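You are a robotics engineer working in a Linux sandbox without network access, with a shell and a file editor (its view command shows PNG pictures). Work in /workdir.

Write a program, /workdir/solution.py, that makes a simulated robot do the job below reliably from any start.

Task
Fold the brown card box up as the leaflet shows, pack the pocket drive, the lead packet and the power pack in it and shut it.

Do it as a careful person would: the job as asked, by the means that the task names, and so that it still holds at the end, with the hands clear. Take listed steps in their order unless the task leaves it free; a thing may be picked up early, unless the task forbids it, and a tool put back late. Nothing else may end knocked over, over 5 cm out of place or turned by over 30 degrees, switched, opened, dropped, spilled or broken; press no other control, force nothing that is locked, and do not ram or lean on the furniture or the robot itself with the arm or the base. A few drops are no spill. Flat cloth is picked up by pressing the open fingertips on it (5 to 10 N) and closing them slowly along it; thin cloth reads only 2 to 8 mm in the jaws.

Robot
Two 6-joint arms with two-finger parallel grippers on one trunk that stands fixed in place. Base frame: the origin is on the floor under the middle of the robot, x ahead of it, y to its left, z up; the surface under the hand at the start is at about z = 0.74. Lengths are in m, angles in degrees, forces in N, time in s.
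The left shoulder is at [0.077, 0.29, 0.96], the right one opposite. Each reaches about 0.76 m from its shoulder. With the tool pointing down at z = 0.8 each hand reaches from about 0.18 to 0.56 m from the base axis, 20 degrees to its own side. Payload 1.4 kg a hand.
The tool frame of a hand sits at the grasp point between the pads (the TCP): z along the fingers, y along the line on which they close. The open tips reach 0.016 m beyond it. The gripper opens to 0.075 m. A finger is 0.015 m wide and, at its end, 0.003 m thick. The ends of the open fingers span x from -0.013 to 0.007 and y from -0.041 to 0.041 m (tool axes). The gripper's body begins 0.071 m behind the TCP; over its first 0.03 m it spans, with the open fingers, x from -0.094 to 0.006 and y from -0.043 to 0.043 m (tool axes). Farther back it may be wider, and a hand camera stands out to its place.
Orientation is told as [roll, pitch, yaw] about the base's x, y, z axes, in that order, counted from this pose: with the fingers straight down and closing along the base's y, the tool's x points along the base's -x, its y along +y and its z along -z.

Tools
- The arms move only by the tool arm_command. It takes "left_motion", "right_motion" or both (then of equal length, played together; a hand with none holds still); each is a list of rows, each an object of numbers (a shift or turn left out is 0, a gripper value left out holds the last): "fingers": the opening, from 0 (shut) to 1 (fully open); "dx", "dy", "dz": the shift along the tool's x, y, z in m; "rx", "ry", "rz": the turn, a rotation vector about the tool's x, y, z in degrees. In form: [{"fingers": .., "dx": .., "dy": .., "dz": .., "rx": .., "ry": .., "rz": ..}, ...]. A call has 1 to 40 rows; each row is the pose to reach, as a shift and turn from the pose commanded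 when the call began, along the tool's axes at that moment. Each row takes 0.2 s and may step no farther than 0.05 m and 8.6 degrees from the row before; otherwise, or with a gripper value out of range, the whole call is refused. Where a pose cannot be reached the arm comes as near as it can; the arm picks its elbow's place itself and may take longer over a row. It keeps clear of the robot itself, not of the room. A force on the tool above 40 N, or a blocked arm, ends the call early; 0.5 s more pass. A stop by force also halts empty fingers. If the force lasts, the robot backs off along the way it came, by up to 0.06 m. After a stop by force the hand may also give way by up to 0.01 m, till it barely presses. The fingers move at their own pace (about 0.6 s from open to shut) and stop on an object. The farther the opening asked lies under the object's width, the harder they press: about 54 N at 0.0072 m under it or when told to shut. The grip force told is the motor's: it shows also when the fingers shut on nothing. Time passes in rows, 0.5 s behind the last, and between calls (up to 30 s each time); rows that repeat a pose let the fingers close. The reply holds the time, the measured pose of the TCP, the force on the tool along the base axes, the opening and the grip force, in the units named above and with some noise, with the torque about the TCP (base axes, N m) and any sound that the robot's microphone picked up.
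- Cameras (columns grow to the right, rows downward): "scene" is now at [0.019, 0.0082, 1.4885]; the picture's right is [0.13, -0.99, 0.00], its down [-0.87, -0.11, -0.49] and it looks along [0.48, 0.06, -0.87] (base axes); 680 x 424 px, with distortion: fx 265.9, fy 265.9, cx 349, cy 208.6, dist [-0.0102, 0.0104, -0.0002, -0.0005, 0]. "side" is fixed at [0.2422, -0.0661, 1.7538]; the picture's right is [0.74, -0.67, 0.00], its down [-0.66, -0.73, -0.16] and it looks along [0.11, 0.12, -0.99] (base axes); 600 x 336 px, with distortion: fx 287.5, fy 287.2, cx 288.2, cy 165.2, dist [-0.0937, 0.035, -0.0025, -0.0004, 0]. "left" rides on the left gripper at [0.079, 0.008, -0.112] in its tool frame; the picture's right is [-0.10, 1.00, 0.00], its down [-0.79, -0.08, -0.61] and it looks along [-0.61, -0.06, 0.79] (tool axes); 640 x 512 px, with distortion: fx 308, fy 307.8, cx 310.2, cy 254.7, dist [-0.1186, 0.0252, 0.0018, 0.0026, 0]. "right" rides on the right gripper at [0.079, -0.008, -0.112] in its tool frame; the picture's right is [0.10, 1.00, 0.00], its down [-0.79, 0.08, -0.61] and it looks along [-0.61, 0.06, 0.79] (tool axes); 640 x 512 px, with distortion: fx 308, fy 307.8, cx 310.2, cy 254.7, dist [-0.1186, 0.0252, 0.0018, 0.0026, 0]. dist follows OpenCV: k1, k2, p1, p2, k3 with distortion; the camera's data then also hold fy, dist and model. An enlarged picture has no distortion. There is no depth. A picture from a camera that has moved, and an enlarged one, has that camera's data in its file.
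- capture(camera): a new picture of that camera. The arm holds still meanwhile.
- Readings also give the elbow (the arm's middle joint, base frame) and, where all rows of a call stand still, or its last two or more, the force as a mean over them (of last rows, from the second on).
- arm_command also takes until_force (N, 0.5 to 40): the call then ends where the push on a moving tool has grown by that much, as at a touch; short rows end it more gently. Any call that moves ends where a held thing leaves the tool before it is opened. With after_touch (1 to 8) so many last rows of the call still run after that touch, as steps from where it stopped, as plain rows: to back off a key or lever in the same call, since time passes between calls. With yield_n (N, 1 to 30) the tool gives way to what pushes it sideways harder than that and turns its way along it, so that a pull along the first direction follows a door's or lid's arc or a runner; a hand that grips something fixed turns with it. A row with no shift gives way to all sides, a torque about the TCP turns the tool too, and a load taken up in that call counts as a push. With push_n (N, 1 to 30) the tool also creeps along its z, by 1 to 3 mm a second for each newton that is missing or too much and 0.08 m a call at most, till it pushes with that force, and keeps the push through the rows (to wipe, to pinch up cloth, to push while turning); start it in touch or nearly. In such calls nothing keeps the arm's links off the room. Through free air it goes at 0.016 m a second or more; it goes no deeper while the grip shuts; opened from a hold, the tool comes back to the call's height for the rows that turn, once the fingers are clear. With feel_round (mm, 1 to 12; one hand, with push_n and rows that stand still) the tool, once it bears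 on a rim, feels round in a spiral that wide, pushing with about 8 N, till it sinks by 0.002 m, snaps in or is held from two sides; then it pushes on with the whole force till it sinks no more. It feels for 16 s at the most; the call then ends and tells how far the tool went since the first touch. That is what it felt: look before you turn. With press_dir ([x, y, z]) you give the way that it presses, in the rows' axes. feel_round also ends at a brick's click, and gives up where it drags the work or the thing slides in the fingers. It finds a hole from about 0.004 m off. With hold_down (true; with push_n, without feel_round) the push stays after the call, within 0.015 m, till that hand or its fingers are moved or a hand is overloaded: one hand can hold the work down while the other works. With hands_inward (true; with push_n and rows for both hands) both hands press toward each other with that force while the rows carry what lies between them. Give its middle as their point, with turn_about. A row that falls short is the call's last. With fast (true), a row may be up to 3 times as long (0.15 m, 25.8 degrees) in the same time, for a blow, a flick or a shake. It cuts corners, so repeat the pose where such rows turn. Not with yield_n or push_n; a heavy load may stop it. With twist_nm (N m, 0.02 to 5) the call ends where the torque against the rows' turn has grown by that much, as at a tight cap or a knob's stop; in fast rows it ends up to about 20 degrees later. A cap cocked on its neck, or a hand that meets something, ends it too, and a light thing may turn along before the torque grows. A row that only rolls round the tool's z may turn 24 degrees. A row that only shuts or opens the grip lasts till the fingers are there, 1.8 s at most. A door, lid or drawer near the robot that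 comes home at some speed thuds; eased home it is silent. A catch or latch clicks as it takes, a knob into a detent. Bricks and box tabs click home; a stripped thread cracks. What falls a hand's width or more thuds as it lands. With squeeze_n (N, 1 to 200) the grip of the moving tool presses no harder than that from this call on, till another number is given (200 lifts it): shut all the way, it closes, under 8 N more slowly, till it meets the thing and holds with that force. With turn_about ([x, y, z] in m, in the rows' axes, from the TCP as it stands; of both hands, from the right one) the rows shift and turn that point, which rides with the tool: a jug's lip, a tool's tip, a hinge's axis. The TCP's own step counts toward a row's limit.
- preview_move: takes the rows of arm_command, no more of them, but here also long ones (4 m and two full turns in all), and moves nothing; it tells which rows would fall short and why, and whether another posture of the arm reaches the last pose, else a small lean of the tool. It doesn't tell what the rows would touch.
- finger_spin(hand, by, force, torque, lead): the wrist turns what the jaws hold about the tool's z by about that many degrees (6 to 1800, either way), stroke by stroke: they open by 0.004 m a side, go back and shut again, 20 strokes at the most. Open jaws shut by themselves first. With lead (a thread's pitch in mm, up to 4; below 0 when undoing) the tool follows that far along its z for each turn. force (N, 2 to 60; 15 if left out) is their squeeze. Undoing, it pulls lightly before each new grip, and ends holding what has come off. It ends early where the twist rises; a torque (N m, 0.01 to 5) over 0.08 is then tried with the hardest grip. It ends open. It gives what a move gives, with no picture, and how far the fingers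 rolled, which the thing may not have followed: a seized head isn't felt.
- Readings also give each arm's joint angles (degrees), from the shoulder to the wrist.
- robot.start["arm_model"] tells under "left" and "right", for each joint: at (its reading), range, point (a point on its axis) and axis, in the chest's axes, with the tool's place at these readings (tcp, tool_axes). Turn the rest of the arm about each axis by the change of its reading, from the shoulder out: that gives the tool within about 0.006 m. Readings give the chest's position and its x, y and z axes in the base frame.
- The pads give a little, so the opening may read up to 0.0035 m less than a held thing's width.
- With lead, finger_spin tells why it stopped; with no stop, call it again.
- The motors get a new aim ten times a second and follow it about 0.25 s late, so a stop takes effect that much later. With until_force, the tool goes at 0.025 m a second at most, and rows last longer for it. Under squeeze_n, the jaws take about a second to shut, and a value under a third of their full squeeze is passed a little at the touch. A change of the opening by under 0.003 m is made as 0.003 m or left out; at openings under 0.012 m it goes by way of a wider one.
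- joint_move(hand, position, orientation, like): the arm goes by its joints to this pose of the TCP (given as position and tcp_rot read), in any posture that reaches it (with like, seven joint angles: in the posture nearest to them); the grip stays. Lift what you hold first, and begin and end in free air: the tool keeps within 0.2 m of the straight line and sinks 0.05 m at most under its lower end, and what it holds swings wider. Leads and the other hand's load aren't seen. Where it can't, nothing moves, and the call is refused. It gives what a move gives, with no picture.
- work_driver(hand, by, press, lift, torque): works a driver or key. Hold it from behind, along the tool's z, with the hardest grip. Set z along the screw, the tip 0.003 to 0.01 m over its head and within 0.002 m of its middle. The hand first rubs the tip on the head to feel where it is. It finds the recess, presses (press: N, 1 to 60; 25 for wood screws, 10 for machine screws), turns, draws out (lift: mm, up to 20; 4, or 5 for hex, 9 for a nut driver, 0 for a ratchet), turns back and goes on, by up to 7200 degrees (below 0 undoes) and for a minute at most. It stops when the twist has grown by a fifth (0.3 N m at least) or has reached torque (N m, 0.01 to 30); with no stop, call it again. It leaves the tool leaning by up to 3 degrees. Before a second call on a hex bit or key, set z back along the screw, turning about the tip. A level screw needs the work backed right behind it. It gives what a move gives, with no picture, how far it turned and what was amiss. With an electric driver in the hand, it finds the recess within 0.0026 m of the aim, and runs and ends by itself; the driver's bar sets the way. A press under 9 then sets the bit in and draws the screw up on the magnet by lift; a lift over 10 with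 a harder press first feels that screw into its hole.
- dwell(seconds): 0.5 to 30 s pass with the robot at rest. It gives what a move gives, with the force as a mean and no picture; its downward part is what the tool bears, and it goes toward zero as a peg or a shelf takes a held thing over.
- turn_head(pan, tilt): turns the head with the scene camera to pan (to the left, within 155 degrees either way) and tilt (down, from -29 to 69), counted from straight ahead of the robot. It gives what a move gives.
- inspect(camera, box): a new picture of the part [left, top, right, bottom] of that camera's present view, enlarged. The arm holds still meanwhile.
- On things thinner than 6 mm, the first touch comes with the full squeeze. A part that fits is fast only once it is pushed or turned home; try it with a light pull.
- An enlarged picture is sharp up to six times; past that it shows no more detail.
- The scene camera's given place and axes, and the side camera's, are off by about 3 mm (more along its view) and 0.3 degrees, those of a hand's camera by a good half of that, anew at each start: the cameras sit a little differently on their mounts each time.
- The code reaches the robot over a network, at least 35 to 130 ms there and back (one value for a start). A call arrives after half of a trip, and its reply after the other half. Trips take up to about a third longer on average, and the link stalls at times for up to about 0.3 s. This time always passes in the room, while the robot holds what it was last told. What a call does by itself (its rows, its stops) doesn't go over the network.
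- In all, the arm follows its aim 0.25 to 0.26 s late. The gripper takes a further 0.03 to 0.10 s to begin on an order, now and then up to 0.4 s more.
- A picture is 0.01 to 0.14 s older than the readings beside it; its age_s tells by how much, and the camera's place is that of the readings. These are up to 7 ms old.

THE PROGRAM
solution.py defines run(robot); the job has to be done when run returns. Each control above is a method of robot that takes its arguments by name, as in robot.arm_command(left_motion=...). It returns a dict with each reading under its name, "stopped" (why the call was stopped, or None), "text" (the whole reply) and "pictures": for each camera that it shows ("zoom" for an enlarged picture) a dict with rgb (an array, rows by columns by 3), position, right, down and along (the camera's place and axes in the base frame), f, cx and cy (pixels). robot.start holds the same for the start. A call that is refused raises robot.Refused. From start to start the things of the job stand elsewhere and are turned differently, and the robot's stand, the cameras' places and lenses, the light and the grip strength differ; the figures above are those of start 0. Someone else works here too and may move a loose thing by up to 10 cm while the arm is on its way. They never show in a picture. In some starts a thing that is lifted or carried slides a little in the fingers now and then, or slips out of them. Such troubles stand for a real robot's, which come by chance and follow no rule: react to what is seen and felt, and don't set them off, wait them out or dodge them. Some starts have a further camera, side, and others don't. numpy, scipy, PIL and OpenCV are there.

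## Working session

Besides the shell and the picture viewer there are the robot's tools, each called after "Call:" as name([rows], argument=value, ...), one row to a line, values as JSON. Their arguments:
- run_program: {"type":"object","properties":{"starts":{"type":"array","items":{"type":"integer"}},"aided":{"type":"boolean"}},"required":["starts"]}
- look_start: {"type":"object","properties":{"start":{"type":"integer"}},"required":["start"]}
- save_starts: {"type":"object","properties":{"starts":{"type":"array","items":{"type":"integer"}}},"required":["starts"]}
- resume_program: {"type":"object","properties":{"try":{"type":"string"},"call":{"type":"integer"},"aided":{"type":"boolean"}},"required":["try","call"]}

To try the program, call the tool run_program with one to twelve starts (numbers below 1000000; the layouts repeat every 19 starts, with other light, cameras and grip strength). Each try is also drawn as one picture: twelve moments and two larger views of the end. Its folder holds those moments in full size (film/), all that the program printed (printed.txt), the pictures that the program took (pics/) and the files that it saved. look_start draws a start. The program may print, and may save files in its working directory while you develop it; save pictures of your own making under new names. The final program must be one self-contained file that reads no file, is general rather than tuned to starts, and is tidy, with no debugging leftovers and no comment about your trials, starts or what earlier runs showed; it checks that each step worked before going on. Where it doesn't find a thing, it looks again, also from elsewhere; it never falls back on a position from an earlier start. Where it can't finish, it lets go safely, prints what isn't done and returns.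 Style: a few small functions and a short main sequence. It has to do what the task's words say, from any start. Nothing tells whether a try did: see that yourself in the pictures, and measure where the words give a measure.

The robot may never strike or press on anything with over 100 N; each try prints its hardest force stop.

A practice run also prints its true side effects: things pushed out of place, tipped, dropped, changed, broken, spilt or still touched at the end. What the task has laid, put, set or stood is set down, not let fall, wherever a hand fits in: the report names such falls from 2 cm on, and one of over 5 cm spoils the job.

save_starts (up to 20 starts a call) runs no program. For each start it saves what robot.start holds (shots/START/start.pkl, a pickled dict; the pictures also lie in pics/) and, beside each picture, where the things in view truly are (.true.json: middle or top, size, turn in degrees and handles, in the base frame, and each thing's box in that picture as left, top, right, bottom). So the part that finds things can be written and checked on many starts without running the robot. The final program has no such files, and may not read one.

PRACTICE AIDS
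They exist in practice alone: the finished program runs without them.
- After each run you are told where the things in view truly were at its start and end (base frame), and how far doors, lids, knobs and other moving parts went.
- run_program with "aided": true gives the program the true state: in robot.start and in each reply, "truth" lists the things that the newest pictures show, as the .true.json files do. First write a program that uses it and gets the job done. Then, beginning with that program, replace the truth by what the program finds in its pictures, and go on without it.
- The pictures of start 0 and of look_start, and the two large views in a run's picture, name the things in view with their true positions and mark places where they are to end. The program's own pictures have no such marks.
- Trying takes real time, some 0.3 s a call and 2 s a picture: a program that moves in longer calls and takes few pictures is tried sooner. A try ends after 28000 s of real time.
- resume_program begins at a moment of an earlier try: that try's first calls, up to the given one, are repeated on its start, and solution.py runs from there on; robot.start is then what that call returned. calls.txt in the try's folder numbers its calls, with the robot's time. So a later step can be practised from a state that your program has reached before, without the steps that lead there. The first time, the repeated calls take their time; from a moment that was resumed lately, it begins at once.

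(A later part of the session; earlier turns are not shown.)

```bash
cd /workdir; cat dev/src/40_vision.py
```

```text
# ---------------------------------------------------------------- seeing

def project(lens, camera, points):
    local = (points - camera[:3, 3]) @ camera[:3, :3]
    return local[..., :2] / np.maximum(local[..., 2:], 0.01) * lens['f'] + (lens['cx'], lens['cy'])


class View:
    """A picture as brightness, redness and yellowness beyond the mat's; blank behind the arms."""

    def __init__(self, picture, camera, balls):
        self.lens, self.camera = picture, camera
        logs = np.log(cv2.GaussianBlur(picture['rgb'].astype(np.float32), (0, 0), 0.9) + 6)
        self.colour = logs @ np.float32([[1 / 3, 1, 0], [1 / 3, -1, 1], [1 / 3, 0, -1]])
        bright, red, yellow = np.moveaxis(self.colour, -1, 0)
        green = (yellow - red > 0.17) & (red < 0) & (bright > 4)
        self.colour -= np.median(self.colour[green], 0) if green.mean() > 0.02 else np.float32((4.8, -0.18, 0.06))
        depths = (balls[:, :3] - camera[:3, 3]) @ camera[:3, 2]
        for ball, depth in zip(balls, depths):
            if depth > 2.5 * ball[3] + 0.02:
                centre = self.pixels(ball[:3]).astype(int).tolist()
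                cv2.circle(self.colour, centre, int((ball[3] + 0.003) / depth * picture['f']), [np.nan] * 3, -1)

    def pixels(self, points):
        return project(self.lens, self.camera, points)

    def without(self, blocks):
        """The same view, blank where these blocks show."""
        view = copy.copy(self)
        view.colour = self.colour.copy()
        for corners in block_corners(blocks):
            cv2.fillConvexPoly(view.colour, cv2.convexHull(self.pixels(corners).astype(np.int32)), [np.nan] * 3)
        return view

    def sample(self, pixels):
        return cv2.remap(self.colour, pixels.astype(np.float32), None, cv2.INTER_LINEAR, borderValue=[np.nan] * 3)


def take_view(rig, camera, points):
    """A picture of the part of a camera's field that holds these points."""
    frame = rig.head if camera == 'scene' else rig.arms[camera].camera(rig.joints(camera))
    lens = rig.lenses[camera]
    pixels, size = project(lens, frame, points), np.array(lens['rgb'].shape[1::-1])
    half = size * min((np.ptp(pixels, axis=0) / size).max() * 0.55, 0.5)
    middle = np.clip((pixels.min(0) + pixels.max(0)) / 2, half, size - half)
    reply = rig.robot.inspect(camera=camera, box=np.r_[middle - half, middle + half].astype(int).tolist())
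    balls = np.concatenate([rig.arms[hand].balls(rig.tool(hand), rig.reading[f'{hand}_width'])[1] for hand in HANDS])
    return View(reply['pictures']['zoom'], frame, balls)


def outline_samples(step=0.005):
    """Points along each panel's outline, with the panel's number and the outward direction."""
    samples = []
    for number, (*_, outline) in enumerate(PANELS.values()):
        sense = np.sign(cv2.contourArea(outline.astype(np.float32), True))
        for a, b in zip(outline, np.roll(outline, -1, 0)):
            count = int(np.linalg.norm(b - a) / step)
            outward = unit(((b - a)[1], (a - b)[0], 0)) * sense
            samples += [(number, (*(a + (b - a) * (k + 0.5) / count), CARD / 2), outward) for k in range(count)]
    return [np.array(column) for column in zip(*samples)]


OWNER, OUTLINE, OUTWARD = outline_samples()


def outline_points(frames, local=OUTLINE):
    frames = np.array(list(frames.values()))[OWNER]
    return np.einsum('nij,nj->ni', frames[:, :3, :3], local) + frames[:, :3, 3]


def visible_edges(view, frames, blockers):
    """Which outline samples show as edges, where on the card they lie, their pixels and normals."""
    axes = np.array(list(frames.values()))[OWNER, :3, :3]
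    points, outward = outline_points(frames), np.einsum('nij,nj->ni', axes, OUTWARD)
    sight = view.camera[:3, 3] - points
    face = np.sign((sight * axes[:, :, 2]).sum(1)) * ((sight * outward).sum(1) < 0)
    local = OUTLINE + np.outer(face, Z * CARD / 2)
    blocks = [panel_block(name, frame) for name, frame in frames.items()] + list(blockers)
    into, halves = inv(np.array([block[0] for block in blocks])), np.array([block[1] for block in blocks])[:, None]
    covered = (np.abs(carry(into, points + outward * 0.0035)) < halves).all(-1)
    start = carry(into, points + unit(sight) * 0.005)
    ray = carry(into, view.camera[:3, 3])[:, None] - start + 1e-12
    a, b = (halves - start) / ray, (-halves - start) / ray
    covered |= np.maximum(np.minimum(a, b).max(-1), 0) < np.minimum(np.maximum(a, b).min(-1), 1)
    covered[OWNER, np.arange(len(OWNER))] = False
    points = outline_points(frames, local)
    pixels = view.pixels(points)
    along = view.pixels(points + np.cross(axes[:, :, 2], outward) * 0.001) - pixels
    normals = unit(along[:, ::-1] * (1, -1) + 1e-9)
    normals *= np.sign((normals * (view.pixels(points + outward * 0.001) - pixels)).sum(1))[:, None]
    return ~covered.any(0), local, pixels, normals


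def like_card(colour):
    return ramp(np.abs(colour[..., 1] - 0.38), 0.17, 0.11) * ramp(colour[..., 2], 0.04, 0.12)


def edge_strength(view, pixels, normals, reach):
    """For each whole offset along the normals, how much the picture looks like an edge of card."""
    offsets = np.arange(-reach - 3, reach + 4)
    colours = view.sample(pixels[:, None] + normals[:, None] * offsets[:, None])
    step = np.linalg.norm((colours[:, 2:-4] - colours[:, 4:-2]) * (0.6, 2, 1), axis=-1)
    return like_card(colours[:, :-6]) * step / (step + 0.12)


def fit_edges(views, scene, spread, reaches, blockers=()):
    """Fit the values that `scene` turns into panel frames; also give the share of edges found."""
    values = np.zeros(len(spread))
    for reach in reaches:
        frames, matches, expected = scene(values), [], 0
        for view in views:
            shown, local, pixels, normals = visible_edges(view, frames, blockers)
            strength = edge_strength(view, pixels, normals, reach)
            shown &= np.isfinite(strength[:, reach])
            strength = np.nan_to_num(strength)
            best = (strength * (1 - 0.3 * np.linspace(-1, 1, 2 * reach + 1) ** 2))[:, 1:-1].argmax(1) + 1
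            before, peak, after = np.take_along_axis(strength, best[:, None] + [-1, 0, 1], 1).T
            offset = best - reach + np.clip((before - after) / (2 * (before + after - 2 * peak) - 1e-6), -1, 1)
            found = shown & (peak > 0.35)
            matches.append((view, found, local, (pixels + normals * offset[:, None])[found], normals[found]))
            expected += shown.sum()

        def residual(values):
            frames = scene(values)
            return np.concatenate([((view.pixels(outline_points(frames, local)[found]) - goal) * normals).sum(1)
                                   for view, found, local, goal, normals in matches])

        misfit, scale = residual(values), reach / 3
        slope = np.array([residual(values + step) - misfit for step in np.diag(spread) * 1e-3]).T * 1e3
        change = np.zeros(len(spread))
        for _ in range(5):
            weight = 0.1 / (scale ** 2 + (misfit + slope @ change) ** 2)
            change = -np.linalg.solve(slope.T @ (slope * weight[:, None]) + np.eye(len(spread)),
                                      slope.T @ (weight * misfit) + values / spread)
        values = values + change * spread
    return values, (np.abs(misfit + slope @ change) < 2).sum() / max(expected, 1)


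def edge_score(views, frames, blockers, reach=2):
    """How well the pictures bear out the edges of these panel frames."""
    score = 0
    for view in views:
        shown, _, pixels, normals = visible_edges(view, frames, blockers)
        score += np.nansum(edge_strength(view, pixels, normals, reach).max(1)[shown] - 0.4)
    return score


def with_relief(colours, step):
    """Add to a map's colours how much fine print is brighter than its ground, and that darker than all round it."""
    fine, wide = (np.ones((2 * round(radius / step) + 1,) * 2, np.uint8) for radius in (0.006, 0.035))
    ground = cv2.morphologyEx(np.nan_to_num(colours[..., 0], nan=1), cv2.MORPH_OPEN, fine)
    return np.dstack([colours, colours[..., 0] - ground, cv2.morphologyEx(ground, cv2.MORPH_BLACKHAT, wide)])


def locate(view, parts, near, reach, turns, step):
    """The level pose around `near` at which each part's silhouette stands out most in its likeness."""
    size = int((max(np.linalg.norm(corners, axis=-1).max() for _, corners in parts) * 1.2 + 0.03) / step)
    count, eye, results = int(reach / step), view.camera[:3, 3], []
    axis = np.arange(-size - count, size + count + 1) * step
    ground = np.stack(np.meshgrid(axis + near[0, 3], axis + near[1, 3], near[2, 3]), -1)[:, :, 0]
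    colours = with_relief(view.sample(view.pixels(ground)), step)
    pictures = [np.nan_to_num(likeness(colours)).astype(np.float32) for likeness, _ in parts]
    for angle in turns:
        fit = 1
        for picture, (_, corners) in zip(pictures, parts):
            points = carry(near @ pose(turn(Z, angle)), corners)
            shadows = eye + (points - eye) * (near[2, 3] - eye[2]) / (points[..., 2:] - eye[2])
            mask = np.zeros((2 * size + 1,) * 2, np.float32)
            for shadow in np.round(((shadows - near[:3, 3])[..., :2] / step + size) * 8).astype(np.int32):
                cv2.fillConvexPoly(mask, cv2.convexHull(shadow), 1.0, shift=3)
            ring = cv2.dilate(mask, np.ones((2 * round(0.006 / step) + 1,) * 2)) - mask
            contrast = mask / max(mask.sum(), 1) - ring / max(ring.sum(), 1)
            fit = fit * np.maximum(cv2.matchTemplate(picture, contrast, cv2.TM_CCORR), 0)
        _, score, _, (column, row) = cv2.minMaxLoc(fit)
        results.append((score, (column - count) * step, (row - count) * step, angle))
    score, x, y, angle = max(results)
    return shifted(near @ pose(turn(Z, angle)), (x, y, 0)), score


def ramp(value, none, full):
    return np.clip((value - none) / (full - none), 0, 1)


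def like_mat(colour):
    return ramp(np.hypot(colour[..., 1], colour[..., 2]), 0.14, 0.08)


def like_orange(colour):
    return ramp(colour[..., 1], 0.45, 0.6) * ramp(colour[..., 2], 0.2, 0.35)


def like_blue(colour):
    return ramp(colour[..., 1], -0.15, -0.4) * ramp(colour[..., 2], -0.2, -0.45)


def like_plain(colour, tint=0.1):
    return ramp(np.hypot(colour[..., 1] - 0.15, colour[..., 2] + 0.08), 2 * tint, tint)


def like_white(colour):
    return like_plain(colour) * ramp(colour[..., 0], -0.7, 0.4)


def like_print(colour):
    return like_plain(colour, 0.15) * ramp(colour[..., 3], 0.15, 0.7)


def like_black(colour):
    return like_plain(colour, 0.22) * ramp(colour[..., 4], 0.25, 0.7)


def slab(low, high, width, bottom, top):
    """The corners of a part of a thing, from its measures in mm."""
    return np.array([list(itertools.product((low, high), (-width / 2, width / 2), (bottom, top)))]) / 1000


# Each thing's looks: its size, the score from which it counts as seen, and the parts that it is known by.
THINGS = {
    'pocket drive': ((0.098, 0.054, 0.017), 0.05, [(like_orange, slab(-48, 48, 53, 2, 16)),
                                                   (like_plain, slab(-40, 40, 42, 17, 17))]),
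    'lead packet': ((0.1, 0.042, 0.022), 0.05, [(like_white, slab(-28, 50, 42, 0, 22)),
                                                (like_blue, slab(-50, -28, 42, 22, 22))]),
    'power pack': ((0.06, 0.042, 0.026), 0.18, [(like_black, slab(-30, 30, 42, 0, 26)),
                                                (like_print, slab(-21, 21, 24, 26, 26))])}


def tumbled(name):
    """The looks of a thing that has fallen: label down, on its long edge, or perched on a wall."""
    (length, width, height), least, parts = THINGS[name]

    def body(colour):
        return parts[0][0](colour) * (1 - like_mat(colour)) * (1 - like_card(colour))

    for across, top in (width, height), (height, width):
        yield (length, across, top), 0.4, [(body, slab(*1000 * np.array([-length / 2, length / 2, across, 0, top])))]
    yield (length, width, height + 0.045), 1.3 * least, [(likeness, shape + 0.045 * Z) for likeness, shape in parts]


def square(frame, half, height=0.0):
    return frame[:3, 3] + np.array(list(itertools.product((-half, half), (-half, half), (0, height))))


def spot_thing(rig, view, name, near, reach, swing, looks=None):
    """A thing's pose on its base and its score, searched around a pose."""
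    view = view.without([block for other, block in rig.things.items() if other != name])
    for reach, turns, step in ((reach, range(-swing, swing + 1, 8), 0.003), (0.012, range(-8, 9, 2), 0.001)):
        near, score = locate(view, (looks or rig.looks[name])[2], near, reach, turns, step)
    return near, score


def find_blank(rig):
    """Find the flat blank and, by it, how the head's camera truly sits."""
    ahead = flat_pose(0.42, 0, 0)
    view = take_view(rig, 'scene', square(ahead, 0.33))
    rough = locate(view, [(like_card, card_corners(flat_box(np.eye(4))))], ahead, 0.2, range(-42, 43, 3), 0.003)[0]
    view = take_view(rig, 'scene', card_corners(flat_box(rough)).reshape(-1, 3))
    values, share = fit_edges([view], lambda values: panel_frames(flat_box(rough @ twist(values))),
                              [0.02, 0.02, 0.006, 0.006, 0.006, 0.1], (16, 10, 6, 4, 3), [rig.fixtures['plate']])
    if share < 0.6:
        raise Setback('the flat box is not in view')
    seen = rough @ twist(values)
    rig.box = flat_box(flat_pose(seen[0, 3], seen[1, 3], yaw_of(seen)))
    rig.head = rig.place @ inv(seen) @ rig.head


def fence_mat(rig, near, far, right, left):
    """Note the free part of the mat, and keep the hands off what stands round it."""
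    rig.mat = near, far, right, left

    def board(x, y):
        frame, half = between((0, y, -0.1), (0.4, 1, 0.5))
        return pose(turn(Y, 20), (x, 0, TABLE)) @ frame, half

    rig.fixtures.update(leaflet=board(far, right + 0.01), poster=board(far - 0.05, left + 0.02),
                        leads=between((0, left + 0.04, 0), (2, 1, TABLE + 0.01)),
                        hub=between((0, left + 0.14, 0), (2, 1, TABLE + 0.1)))


def find_mat(rig):
    """Measure the mat between its side edges and up to the leaflet behind the blank."""
    corners = card_corners(rig.box).reshape(-1, 3)
    xs, ys = (rig.place[i, 3] + np.arange(low, 0.42, 0.002) for i, low in enumerate((-0.1, -0.42)))
    ground = np.stack(np.meshgrid(xs, ys, [TABLE], indexing='ij'), -1)[:, :, 0]
    view = take_view(rig, 'scene', ground[::20, ::20].reshape(-1, 3))
    green = like_mat(view.sample(view.pixels(ground))) > 0.5
    across = ys[green[xs < corners[:, 0].max()].mean(0) > 0.15]
    middle = np.median(across[[0, -1]]) if len(across) else np.nan
    if not 0.45 < np.ptp(across if len(across) else 0) < 0.57:
        raise Setback('the mat is not in view')
    bare = green[:, np.abs(ys - middle) < 0.18].mean(1) < 0.15
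    far = xs[(bare & (xs > corners[:, 0].max() - 0.01)).argmax()]
    fence_mat(rig, corners[:, 0].min(), max(far, corners[:, 0].max()), across[0], across[-1])
    TRACE('mat', np.array(rig.mat) * 1e3)


def find_table(rig):
    """Find the blank and the mat; where they don't show, turn the head and look again."""
    for glance in (0, 58), (15, 50), (-15, 66), None:
        try:
            find_blank(rig)
            return find_mat(rig)
        except Setback:
            if not glance:
                raise
            rig.turn_head(*glance)


def sighting(rig, hand, search):
    """The joints and the true pose of a hand's camera, measured on the flat blank."""
    view = take_view(rig, hand, card_corners(rig.box).reshape(-1, 3))

    def scene(values):
        return panel_frames(flat_box(view.camera @ twist(values) @ inv(view.camera) @ rig.place))

    starts = [np.radians((0, 0, 0, a, b, 0)) for a, b in itertools.product(np.arange(-search, search + 1), repeat=2)]
    first = max(starts, key=lambda values: edge_score([view], scene(values), (), 5))
    values, share = fit_edges([view], lambda values: scene(values + first), [0.012] * 3 + [0.05] * 3,
                              (24, 16, 12, 8, 6, 4, 3, 3), [rig.fixtures['plate']])
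    return (rig.joints(hand), view.camera @ inv(twist(values + first))), share


def survey_poses(rig, hand, count=7):
    """Widely different tool poses from which a hand's camera sees the blank."""
    arm = rig.arms[hand]
    tools = pose(orientations(45)[0], carry(rig.place, (0.03, 0.03 * SIGN[hand], 0)), carry(arm.mount, (0, -0.09, 0.3)))
    slack, balls = arm.balls(tools, MAX_OPENING)
    tools = tools[(slack > 10) & ((tools @ arm.mount)[:, 2, 2] < -0.4)
                  & (crowding(balls, obstacles(rig, rig.box), others=standing(rig, OTHER[hand])) <= 0)]
    joints = arm.inverse(tools)[0] * (2, 2, 2, 1, 1, 0.6)
    picks = [np.linalg.norm(joints - joints.mean(0), axis=1).argmin()]
    while len(picks) < count:
        picks.append(np.linalg.norm(joints[:, None] - joints[picks], axis=-1).min(1).argmax())
    return tools[picks[:1] + sorted(picks[1:], key=lambda k: SIGN[hand] * joints[k, 5])]


def calibrate(rig, hand):
    """Learn where a hand truly is for its readings, by looking at the blank from several poses."""
    arm, samples = rig.arms[hand], []
    arm.errors = 0 * arm.errors
    for tool in [*survey_poses(rig, hand), rest_pose(hand)]:
        travel(rig, hand, tool)
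        rig.play()
        sample, share = sighting(rig, hand, 3 if samples else 8)
        if share > 0.6:
            samples.append(sample)
            misfits = arm.calibrate(samples)
    while len(samples) >= 4 and misfits.max() > 0.002:
        TRACE('misfits', misfits * 1e3)
        del samples[misfits.argmax()]
        misfits = arm.calibrate(samples)
    if len(samples) < 4:
        raise Setback(f'the {hand} hand does not see the box')
    TRACE('misfits', misfits * 1e3)


def look_at_box(rig, box):
    corners = card_corners(box).reshape(-1, 3)
    points = np.concatenate([corners + 0.03 * sense for sense in (1, -1)] + [square(box['floor'], 0.1, 0.07)])
    return [take_view(rig, camera, points) for camera in ('scene',) + HANDS]


def match_box(rig, box, outcomes):
    """The state near this one, with one of the outcomes, that fits new pictures best, and the share of edges found."""
    views, blockers = look_at_box(rig, box), [rig.fixtures['plate'], *rig.things.values()]

    def changed(values):
        return {**box, 'floor': box['floor'] @ flat_pose(*values[:3], 0),
                **{name: box[name] + change for name, change in zip(loose, values[3:])}}

    def likeliest(changes, doubt=0):
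        scores = [edge_score(views, panel_frames({**box, **change}), blockers, slack) - doubt * bool(change)
                  for change in changes]
        return {**box, **changes[np.argmax(scores)]}

    for bend, slack, sweep, reaches in (0.5, 5, False, (16, 10, 6)), (6, 2, True, (8, 5, 4)), (6, 2, False, (5, 4, 3)):
        box = likeliest(outcomes)
        loose = loose_creases(box)
        for name in loose if sweep else ():
            box = likeliest([{}] + [{name: angle} for angle in range(0, 118, 3)], doubt=6)
        values, share = fit_edges(views, lambda values: panel_frames(changed(values)),
                                  [0.01, 0.01, 3] + [bend] * len(loose), reaches, blockers)
        box = changed(values)
    return share, box


def observe(rig, outcomes=({},)):
    """Measure where the box is and how far its creases are bent, given what may have changed."""
    share, box = match_box(rig, rig.box, outcomes)
    if share < 0.6:
        TRACE('poor', share)
        wide = take_view(rig, 'scene', square(rig.place @ pose(place=0.07 * X), 0.3))
        shapes = [card_corners({**state, 'floor': np.eye(4)}) for state in (box, rig.box)]
        places = [locate(wide, [(like_card, shape)], rig.place, 0.14, range(-45, 46, 3), 0.003) for shape in shapes]
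        moved = {**rig.box, 'floor': max(places, key=lambda found: found[1])[0]}
        share, box = max((share, box), match_box(rig, moved, outcomes), key=lambda found: found[0])
    if share < 0.4:
        raise Setback('the box is not in view')
    rig.set_box(box)
    TRACE('observe', rig, share)


def note_thing(rig, name, frame):
    half = np.array(rig.looks[name][0]) / 2
    rig.things[name] = flat_pose(*frame[:2, 3], yaw_of(frame), TABLE + half[2]), half


def footing(rig, name):
    """The pose of the middle of a thing's underside."""
    frame, half = rig.things[name]
    return shifted(frame, -Z * half[2])


def views_from_all_round(rig, points):
    """Yield views of these points: from the three cameras as they stand, then from the hands held over the mat."""
    for camera in ('scene',) + HANDS:
        yield take_view(rig, camera, points)
    for hand in HANDS:
        views = []
        for tool in survey_poses(rig, hand, 3):
            travel(rig, hand, tool)
            rig.play()
            views.append(take_view(rig, hand, points))
        park(rig, hand)
        yield from views


def find_things(rig, *names):
    """Search for things near their last places and then all over the mat, in one view after another."""
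    middle, names = flat_pose(np.mean(rig.mat[:2]), np.mean(rig.mat[2:]), 0), list(names)
    for view in views_from_all_round(rig, square(middle, 0.34)):
        for name in names[:]:
            last = [(footing(rig, name), 0.12)] if name in rig.things else []
            for near, reach in last + [(middle, 0.36)]:
                frame, score = spot_thing(rig, view, name, near, reach, 180)
                TRACE('thing', rig, name, view.camera[2, 3] > 1.3, score, frame)
                if score > rig.looks[name][1]:
                    note_thing(rig, name, frame)
                    names.remove(name)
                    break
        if not names:
            return
    raise Setback(f'the {names[0]} is not in view')
```

```bash
cd /workdir; cat dev/src/60_main.py
```

```text
# ---------------------------------------------------------------- the single folds

HANDLE = 'left back ear'  # the first fold; the blank is then slid and tipped by it


def ear_edges(ear):
    """Places on an ear's rim to get the fingers under, each with its outward direction."""
    x, s = np.sign(PANELS[ear][3][0])
    tip = np.abs(PANELS[ear][3][:, 0]).max()
    return [((x * tip, s * 0.111), (x, 0)), ((x * tip, s * 0.117), (x, 0)),
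            ((x * (tip - 0.008), s * 0.132), (x * 0.46, s * 0.89))]


def pry_ear(rig, ear, angle):
    pry(rig, 'left', ear, (0.111, 0.1328), (0.46, 0.89), angle)


def fold_ear(rig, ear, angle):
    hand = ear.split()[0]
    side = f'{hand} side'
    states = bending(rig.box, ear, angle, 20)
    states[2:] = [{**state, side: min(state[side], 80)} for state in states[2:]]
    fold(rig, hand, ear, ear_edges(ear), states, (0.8, 2) if rig.box[side] < 15 else (0.6, 1.5))


def crease_side(rig, side, angle):
    tip_floor(rig, 'left', HANDLE, [ear_spot(HANDLE)], (side, [(x, -0.113) for x in (0, -0.025, 0.025)]), angle, 1.8)


def fold_side(rig, side, angle):
    edges = [((x, -0.1394), (0, -1)) for x in (0, -0.03, 0.03)]
    fold(rig, 'right', side, edges, bending(rig.box, side, angle, 20), (2.2, 5.5))


def crease_front(rig, wall, angle):
    tip_floor(rig, 'left', HANDLE, [ear_spot(HANDLE)], (wall, [(-0.087, -y) for y in (0, 0.025, 0.05)]), angle, 2.5)


def crease_top(rig, _, angle):
    states = [rig.box] + [{**rig.box, **dict(zip(FRONT, (0, top, 12)))} for top in np.linspace(25, angle, 4)]
    fold(rig, 'right', 'inner wall', [((-0.1675, -y), (-1, 0)) for y in (0.06, 0.045)], states, (2.5, 5),
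         held=('front wall', [(-0.087, y) for y in (0, 0.025, 0.04)]), touch=FRONT, sprung=True)


def roll_front(rig, *_):
    roll_over(rig, 'right')


def crease_back(rig, wall, angle):
    tip_floor(rig, 'right', 'right side', [(x, -0.127) for x in (-0.035, -0.015)],
              (wall, [(0.093, y) for y in (0, 0.02, -0.02, 0.04)]), angle, 4, ('right front ear',))


def fold_on_lid(rig, panel, angle):
    """Fold a wing or the flap up against the lid, which the other hand presses down."""
    s = np.sign(PANELS[panel][1][1])
    edges = ([((0.2894, y), (1, 0)) for y in (0, 0.05, -0.05)] if panel == 'flap'
             else [((x, 0.1266 * s), (0, s)) for x in (0.19, 0.22)])
    pressed = {**rig.box, 'back wall': 0, 'lid': 0, panel: max(rig.box[panel], 55)}
    states = [rig.box] + bending(pressed, panel, angle, 20)
    spots = ([(0.17, 0), (0.15, 0.04), (0.15, -0.04)] if panel == 'flap'
             else [(0.185, 0), (0.185, -0.04 * s), (0.15, 0), (0.22, 0)])
    rig.effort = 160 * (room_to_swing(tipping(rig.box, 'back wall', 20)) < 0.003)
    fold(rig, 'right' if s < 0 else 'left', panel, edges, states, (6, 7), held=('lid', spots), sprung=True)


def raise_back(rig, wall, angle):
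    states = through(rig.box, (wall, 'lid'), *[(a, a / 9) for a in np.linspace(30, angle, 5)])
    fold(rig, 'left', 'lid', [((0.2537, y), (1, 0)) for y in (0, 0.04, -0.04)], states, (0.8, 2), 2, touch=('flap',))


def shut_lid(rig, *_):
    shut(rig, 'left')


# ---------------------------------------------------------------- room on the mat

def work_place(rig, wish):
    """The pose for the box nearest to a wish (x, y, yaw) that keeps it on the mat and off the leaflet."""
    near, far, right, left = rig.mat
    x, y, yaw = wish
    corners = card_corners({**rig.box, 'floor': flat_pose(0, 0, yaw)})
    x = min(max(x, near + (0.06 if latched(rig.box) else 0.12)), far - corners[..., 0].max() - 0.013)
    return flat_pose(x, y + (0.4 if latched(rig.box) else 0.9) * (right + left) / 2, yaw)


def gap(block, blocks):
    """The least distance on the table between a thing's outline and some blocks."""
    frame, half = block
    points = carry(frame, list(itertools.product(*(np.linspace(-h, h, 5) for h in half[:2]), [0])))
    return min(block_distance(points, other).min() for other in blocks)


def spots_aside(rig, name):
    """Free spots at the mat's edge for a thing that is in the way: near on the left, far on the right."""
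    near, far, right, left = rig.mat
    (frame, half), work = rig.things[name], work_place(rig, FOR_FRONT)[0, 3]
    others = [block for other, block in rig.things.items() if other != name]
    on_left = frame[1, 3] > (right + left) / 2
    behind = any((other[1, 3] > (right + left) / 2) == on_left and other[0, 3] < frame[0, 3] for other, _ in others)
    x = (max(work - 0.09, near + 0.04, 0.28) if on_left else min(work + 0.065, far - 0.195)) + 0.12 * behind
    shifts = 0, 0.01, -0.01, 0.02, -0.02, -0.04, (frame[0, 3] - x) / 2
    spots = [flat_pose(x + shift, left - 0.003 if on_left else right + 0.003, 0) for shift in shifts]
    corners = carry(inv(spots[0]), block_corners([(frame, half)])[0])
    if (np.abs(corners[:, :2]) < half[:2] + (0.043, 0.02)).all() and gap((frame, half), others) >= 0.012:
        return []
    return [spot for spot in spots if gap((spot, half), others + list(panel_blocks(rig.box).values())) > 0.012]


def dragged_nearer(rig, name, action, *arguments):
    """Drag a thing toward the hands' best reach if an action is hard to do where it lies; say whether that was done."""
    middle = rig.things[name][0][:3, 3]
    shift = np.clip(middle, (0.3, rig.mat[2], 0), (0.5, rig.mat[3], 1)) - middle
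    length = np.linalg.norm(shift)
    return (length > 0.01 and Rehearsal(rig, rig.place).effort_of(action, name, *arguments) > 70
            and attempt(rig, drag, name, shift * min(1, 0.06 / length)))


def make_room(rig):
    """Set the things at the mat's edges, out of the card's way."""
    for name in sorted(THINGS, key=lambda name: -rig.things[name][0][0, 3]) * 5:
        spots = spots_aside(rig, name)
        if spots and (dragged_nearer(rig, name, move_thing, spots) or not attempt(rig, move_thing, name, spots)):
            find_things(rig, *THINGS)
    observe(rig)


def fits(rig, place):
    """Whether the box can slide to this place and stay on the mat, clear of the things and the leaflet."""
    near, far, right, left = rig.mat
    loose = [block for name, block in rig.things.items() if name not in rig.packed]
    for way, margin in [(place, 0.025)] + [(way, 0.005) for way in way_to(rig.place, place)[1:-1]]:
        blocks = panel_blocks({**rig.box, 'floor': way}).values()
        corners = block_corners(blocks).reshape(-1, 3)
        low, high = corners.min(0), corners.max(0)
        if (high[0] > far - margin / 3 or low[1] < right - 0.02 or high[1] > left + 0.02
                or any(gap((shifted(frame, -Z * half[2]), half), blocks) < margin for frame, half in loose)):
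            return False
    return place[0, 3] > near + (0.055 if latched(rig.box) else 0.1)


def places_near(rig, wish):
    """Yield free places for the box and their distance from the wish in strides: its own if near, then the nearest."""
    stride, ideal = np.array([0.025, 0.03, 13]), work_place(rig, wish)
    ideal, now = (np.r_[place[:2, 3], yaw_of(place)] for place in (ideal, rig.place))
    if np.linalg.norm((now - ideal) / stride) < 2.1 and card_corners(rig.box)[..., 0].max() < rig.mat[1] + 0.002:
        yield rig.place, np.linalg.norm((now - ideal) / stride)
    for steps in sorted(itertools.product(range(-3, 4), range(-4, 5), range(-4, 5)), key=np.linalg.norm):
        place = flat_pose(*(ideal + stride * steps))
        if fits(rig, place):
            yield place, np.linalg.norm(steps)


def handles(box):
    """The hands, panels and spots by which the box can be slid."""
    if latched(box):
        return [(hand, f'{side} side', [(x, 0.127 * SIGN[side]) for x in (0.03, 0, -0.03)])
                for hand in HANDS for side in HANDS]
    return [(hand, HANDLE, [ear_spot(HANDLE)]) for hand in HANDS]


def bring_box(rig, wish, action, *arguments):
    """Slide the box to a place near the wish at which the hands can do an action."""
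    least, slide = np.inf, None
    for rank, (place, distance) in enumerate(itertools.islice(places_near(rig, wish), 70)):
        if least < 50 + 4 * rank:
            break
        effort = Rehearsal(rig, place).effort_of(action, *arguments) + 4 * distance
        if place is rig.place:
            least = effort - 15
        elif effort < least:
            sliding, handle = min((Rehearsal(rig, rig.place).effort_of(slide_box, *handle, place), handle)
                                  for handle in handles(rig.box))
            if effort + 0.2 * sliding < least:
                least, slide = effort + 0.2 * sliding, (*handle, place)
    if slide:
        TRACE('bring', rank, slide[3][:2, 3] * 1e3, yaw_of(slide[3]))
        slide_box(rig, *slide)
        observe(rig)


# ---------------------------------------------------------------- the job

# Where the box's floor best lies for each part of the job: x, y and yaw.
FOR_SIDES, FOR_FRONT = (0.385, 0, 4), (0.385, -0.02, 53)
FOR_WINGS, FOR_FLAP, FOR_LID = (0.28, -0.06, 20), (0.3, -0.09, 53), (0.385, -0.03, 48)

# Each step's crease, the angle that it has to keep, the box's place, the action and how far that bends it.
TRAY_STEPS = [(HANDLE, 9, None, pry_ear, 65), (HANDLE, 75, None, fold_ear, 160),
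              ('right side', 12, FOR_SIDES, crease_side, 52), ('right side', 75, FOR_SIDES, fold_side, 148),
              ('right back ear', 72, FOR_SIDES, fold_ear, 145), ('right front ear', 66, FOR_SIDES, fold_ear, 128),
              ('left side', 40, FOR_SIDES, raise_side, 92), ('left front ear', 84, FOR_SIDES, fold_ear, 155),
              ('front wall', 10, FOR_FRONT, crease_front, 48), ('wall top', 20, FOR_FRONT, crease_top, 70),
              ('inner wall', 85, FOR_FRONT, roll_front, 90)]
LID_STEPS = [('back wall', 10, FOR_WINGS, crease_back, 52),
             ('left wing', 85, FOR_WINGS, fold_on_lid, 153), ('right wing', 84, FOR_WINGS, fold_on_lid, 157),
             ('flap', 55, FOR_FLAP, fold_on_lid, 124), ('back wall', 28, FOR_LID, raise_back, 90)]
SHUT_STEPS = [('lid', 80, FOR_LID, shut_lid, 90)]

# Where each thing lies in the box.
SLOTS = {'lead packet': (0.008, 0.056), 'pocket drive': (0.008, -0.05), 'power pack': (0.005, 0.006)}


def attempt(rig, action, *arguments):
    """Do an action; if it goes wrong, take the hands clear and say so."""
    try:
        action(rig, *arguments)
        return True
    except (Setback, rig.robot.Refused) as trouble:
        print('Setback:', trouble)
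        back_off(rig)
        return False


def outcomes_of(crease):
    """The ways in which the box may have changed after a step at this crease."""
    if crease == 'inner wall':
        return [{}, TRAY, *({'left side': 52, 'right side': 83, 'right front ear': 77, **dict(zip(FRONT, angles))}
                            for angles in itertools.product((25, 37, 49), (36, 48), (10, 25, 40, 55)))]
    if crease == 'lid':
        return [{}, {'back wall': 89, 'lid': 91, 'flap': 88},
                *({'back wall': wall, 'lid': lid} for wall in (40, 50, 60, 88) for lid in range(0, 81, 8))]
    return [{crease: angle} for angle in range(0, 103, 3)]


def take_step(rig, wish, action, *arguments):
    if wish:
        bring_box(rig, wish, action, *arguments)
    action(rig, *arguments)


def work_through(rig, steps):
    """Take each step until its crease keeps its angle, and go back to any that comes undone."""
    tries, passed = [0] * len(steps), 0
    while True:
        open_steps = [k for k, (crease, least, *_) in enumerate(steps)
                      if rig.box[crease] < least * (0.6 if k < passed else 1)]
        if not open_steps:
            return
        k = open_steps[0]
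        crease, _, wish, action, angle = steps[k]
        if tries[k] == 4:
            raise Setback(f'the {crease} does not stay folded')
        TRACE('step', rig, crease, action.__name__, tries[k])
        attempt(rig, take_step, wish, action, crease, angle + 5 * tries[k])
        observe(rig, outcomes_of(crease))
        tries[k], passed = tries[k] + 1, max(passed, k)


def fold_home(rig, steps, x, force):
    """Work through the steps, press the last fold home at this x on the box's top and see that it holds."""
    crease = steps[-1][0]
    for _ in range(2):
        work_through(rig, steps)
        attempt(rig, press_home, 'right', x, force)
        observe(rig, outcomes_of(crease))
        if rig.box[crease] > 85:
            return
    raise Setback(f'the {crease} does not stay down')


def lay_in(rig, name):
    move_thing(rig, name, [rig.place @ flat_pose(*SLOTS[name], 0, CARD)], into_box=True)


def inside(rig, name):
    """Whether a thing lies within the walls and leaves room for the flap."""
    corners = carry(inv(rig.place), block_corners([rig.things[name]])[0])
    return corners[:, 0].min() > -0.054 and (np.abs(corners[:, :2]) < (0.072, 0.089)).all()


def pack(rig, name):
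    """Lay a thing in the box and see that it is there; if it fell in, take it up and lay it down again."""
    find_things(rig, name)
    for _ in range(6):
        TRACE('step', rig, name, 'pack', _)
        laid = not dragged_nearer(rig, name, lay_in) and attempt(rig, take_step, FOR_LID, lay_in, name)
        observe(rig)
        find_things(rig, name)
        if laid and inside(rig, name):
            break
    if not inside(rig, name):
        raise Setback(f'the {name} is not in the box')
    rig.packed.add(name)


def learn_hands(rig):
    """Calibrate both hands on the blank, which has to stay where it is meanwhile."""
    place = rig.place
    for hand in HANDS:
        calibrate(rig, hand)
    observe(rig)
    if np.linalg.norm(mismatch(rig.place, place) * (1, 1, 1, 0, 0, 0.2)) > 0.004:
        raise Setback('the box has moved')


def prepare(rig):
    """Find the blank, the mat and the things, and calibrate the hands."""
    for hand in HANDS:
        rig.jump(hand, rig.arms[hand].joints_for(rest_pose(hand)))
    for _ in range(3):
        find_table(rig)
        find_things(rig, *THINGS)
        if attempt(rig, learn_hands):
            return
    raise Setback('the hands cannot be calibrated')


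def check_tucked_in(rig):
    for panel in 'left wing', 'right wing', 'flap':
        if rig.box[panel] < 78:
            raise Setback(f'the {panel} is outside the box')


def do_job(rig):
    prepare(rig)
    make_room(rig)
    fold_home(rig, TRAY_STEPS, -0.067, 38)
    work_through(rig, LID_STEPS)
    for name in SLOTS:
        pack(rig, name)
    fold_home(rig, SHUT_STEPS, -0.045, 6)
    check_tucked_in(rig)


def not_done(rig):
    """What is left of the job, in words."""
    box = rig.box or flat_box(np.eye(4))
    unfolded = dict.fromkeys(crease for crease, least, *_ in TRAY_STEPS + LID_STEPS if box[crease] < least)
    unpacked = [name for name in SLOTS if name not in rig.packed]
    return [f'fold the {crease}' for crease in unfolded] + [f'pack the {name}' for name in unpacked] + ['shut the lid']


def run(robot):
    rig = Rig(robot)
    if attempt(rig, do_job):
        print('The box is folded, packed and shut.')
    else:
        print('Not done:', ', '.join(not_done(rig)))
```

View /workdir/runs/089_start73/pics/006_zoom.png

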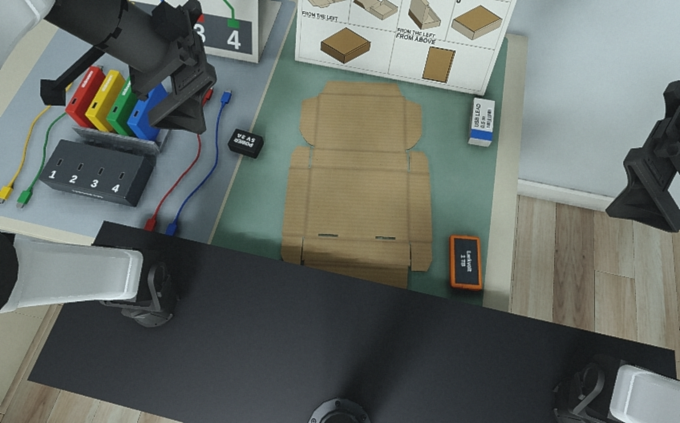

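```bash
cd /workdir; grep -h "thing power pack" runs/079_*/log.txt runs/089_*/log.txt runs/074_*/log.txt runs/068_*/log.txt | awk '{print $4,$5}' | sort | uniq -c | awk '{printf "%s:%s(x%s) ",$2,$3,$1}'; echo; grep -h "look pp" runs/079_*/log.txt runs/089_*/log.txt | awk '{print $3}' | sort | uniq -c | awk '{printf "%s(x%s) ",$2,$1}'; echo; ls runs | awk -F_ '{print $1}' | uniq -c | tail -30 | tr '\n' ' '; ls runs/074_start50 | head -20; nproc; ls shots | tr '\n' ' '
```

```text
False:0.00(x3) False:0.02(x1) False:0.04(x1) False:0.05(x1) False:0.12(x1) False:0.18(x1) False:0.29(x1) True:0.17(x2) True:0.21(x1) True:0.22(x2) True:0.24(x1) True:0.25(x2) True:0.26(x3) True:0.27(x1) True:0.28(x1) True:0.29(x3) True:0.31(x2) True:0.32(x5) True:0.33(x3) True:0.34(x2) True:0.35(x2) True:0.36(x6) True:0.37(x7) True:0.38(x5) True:0.39(x4) True:0.40(x3) True:0.41(x6) True:0.42(x4) True:0.43(x3) True:0.44(x6) True:0.45(x3) True:0.46(x5) True:0.47(x3) True:0.48(x1) True:0.49(x3) True:0.50(x1) left:0.00(x6) left:0.03(x1) left:0.04(x1) left:0.06(x4) right:0.06(x1) right:0.10(x1) right:0.14(x1) right:0.15(x4) scene:0.05(x4) scene:0.06(x4) scene:0.10(x2) scene:0.12(x2) scene:0.15(x1) scene:0.17(x2) scene:0.18(x1) scene:0.19(x2) scene:0.22(x1) scene:0.23(x3) scene:0.24(x6) scene:0.25(x5) scene:0.26(x2) scene:0.28(x1) 
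0.00(x14) 0.01(x2) 0.24(x1) 0.25(x2) 0.26(x2) 0.27(x5) 0.28(x4) 0.29(x6) 0.30(x4) 0.31(x5) 0.32(x5) 0.33(x4) 0.34(x7) 0.35(x4) 0.36(x5) 0.37(x7) 0.38(x3) 0.39(x2) 0.40(x3) 0.42(x2) 0.43(x3) 0.44(x1) 0.46(x1) 0.47(x1) 
      1 060       1 061       1 062       1 063       6 064       1 065       1 066       1 067       8 068       1 069       1 070       1 071       1 072       1 073      11 074       1 075       1 076       2 077       2 078      10 079       1 080       1 081       1 082       1 083       1 084       1 085       1 086       1 087       1 088       8 089 calls.txt
film
film.png
log.txt
pics
printed.txt
solution.py
state_101.pkl
state_111.pkl
state_120.pkl
state_130.pkl
state_139.pkl
state_149.pkl
state_158.pkl
state_163.pkl
state_172.pkl
state_181.pkl
state_210.pkl
state_215.pkl
state_225.pkl
2
0 1 10 11 12 13 14 15 16 17 18 2 3 4 5 6 7 8 9 
```

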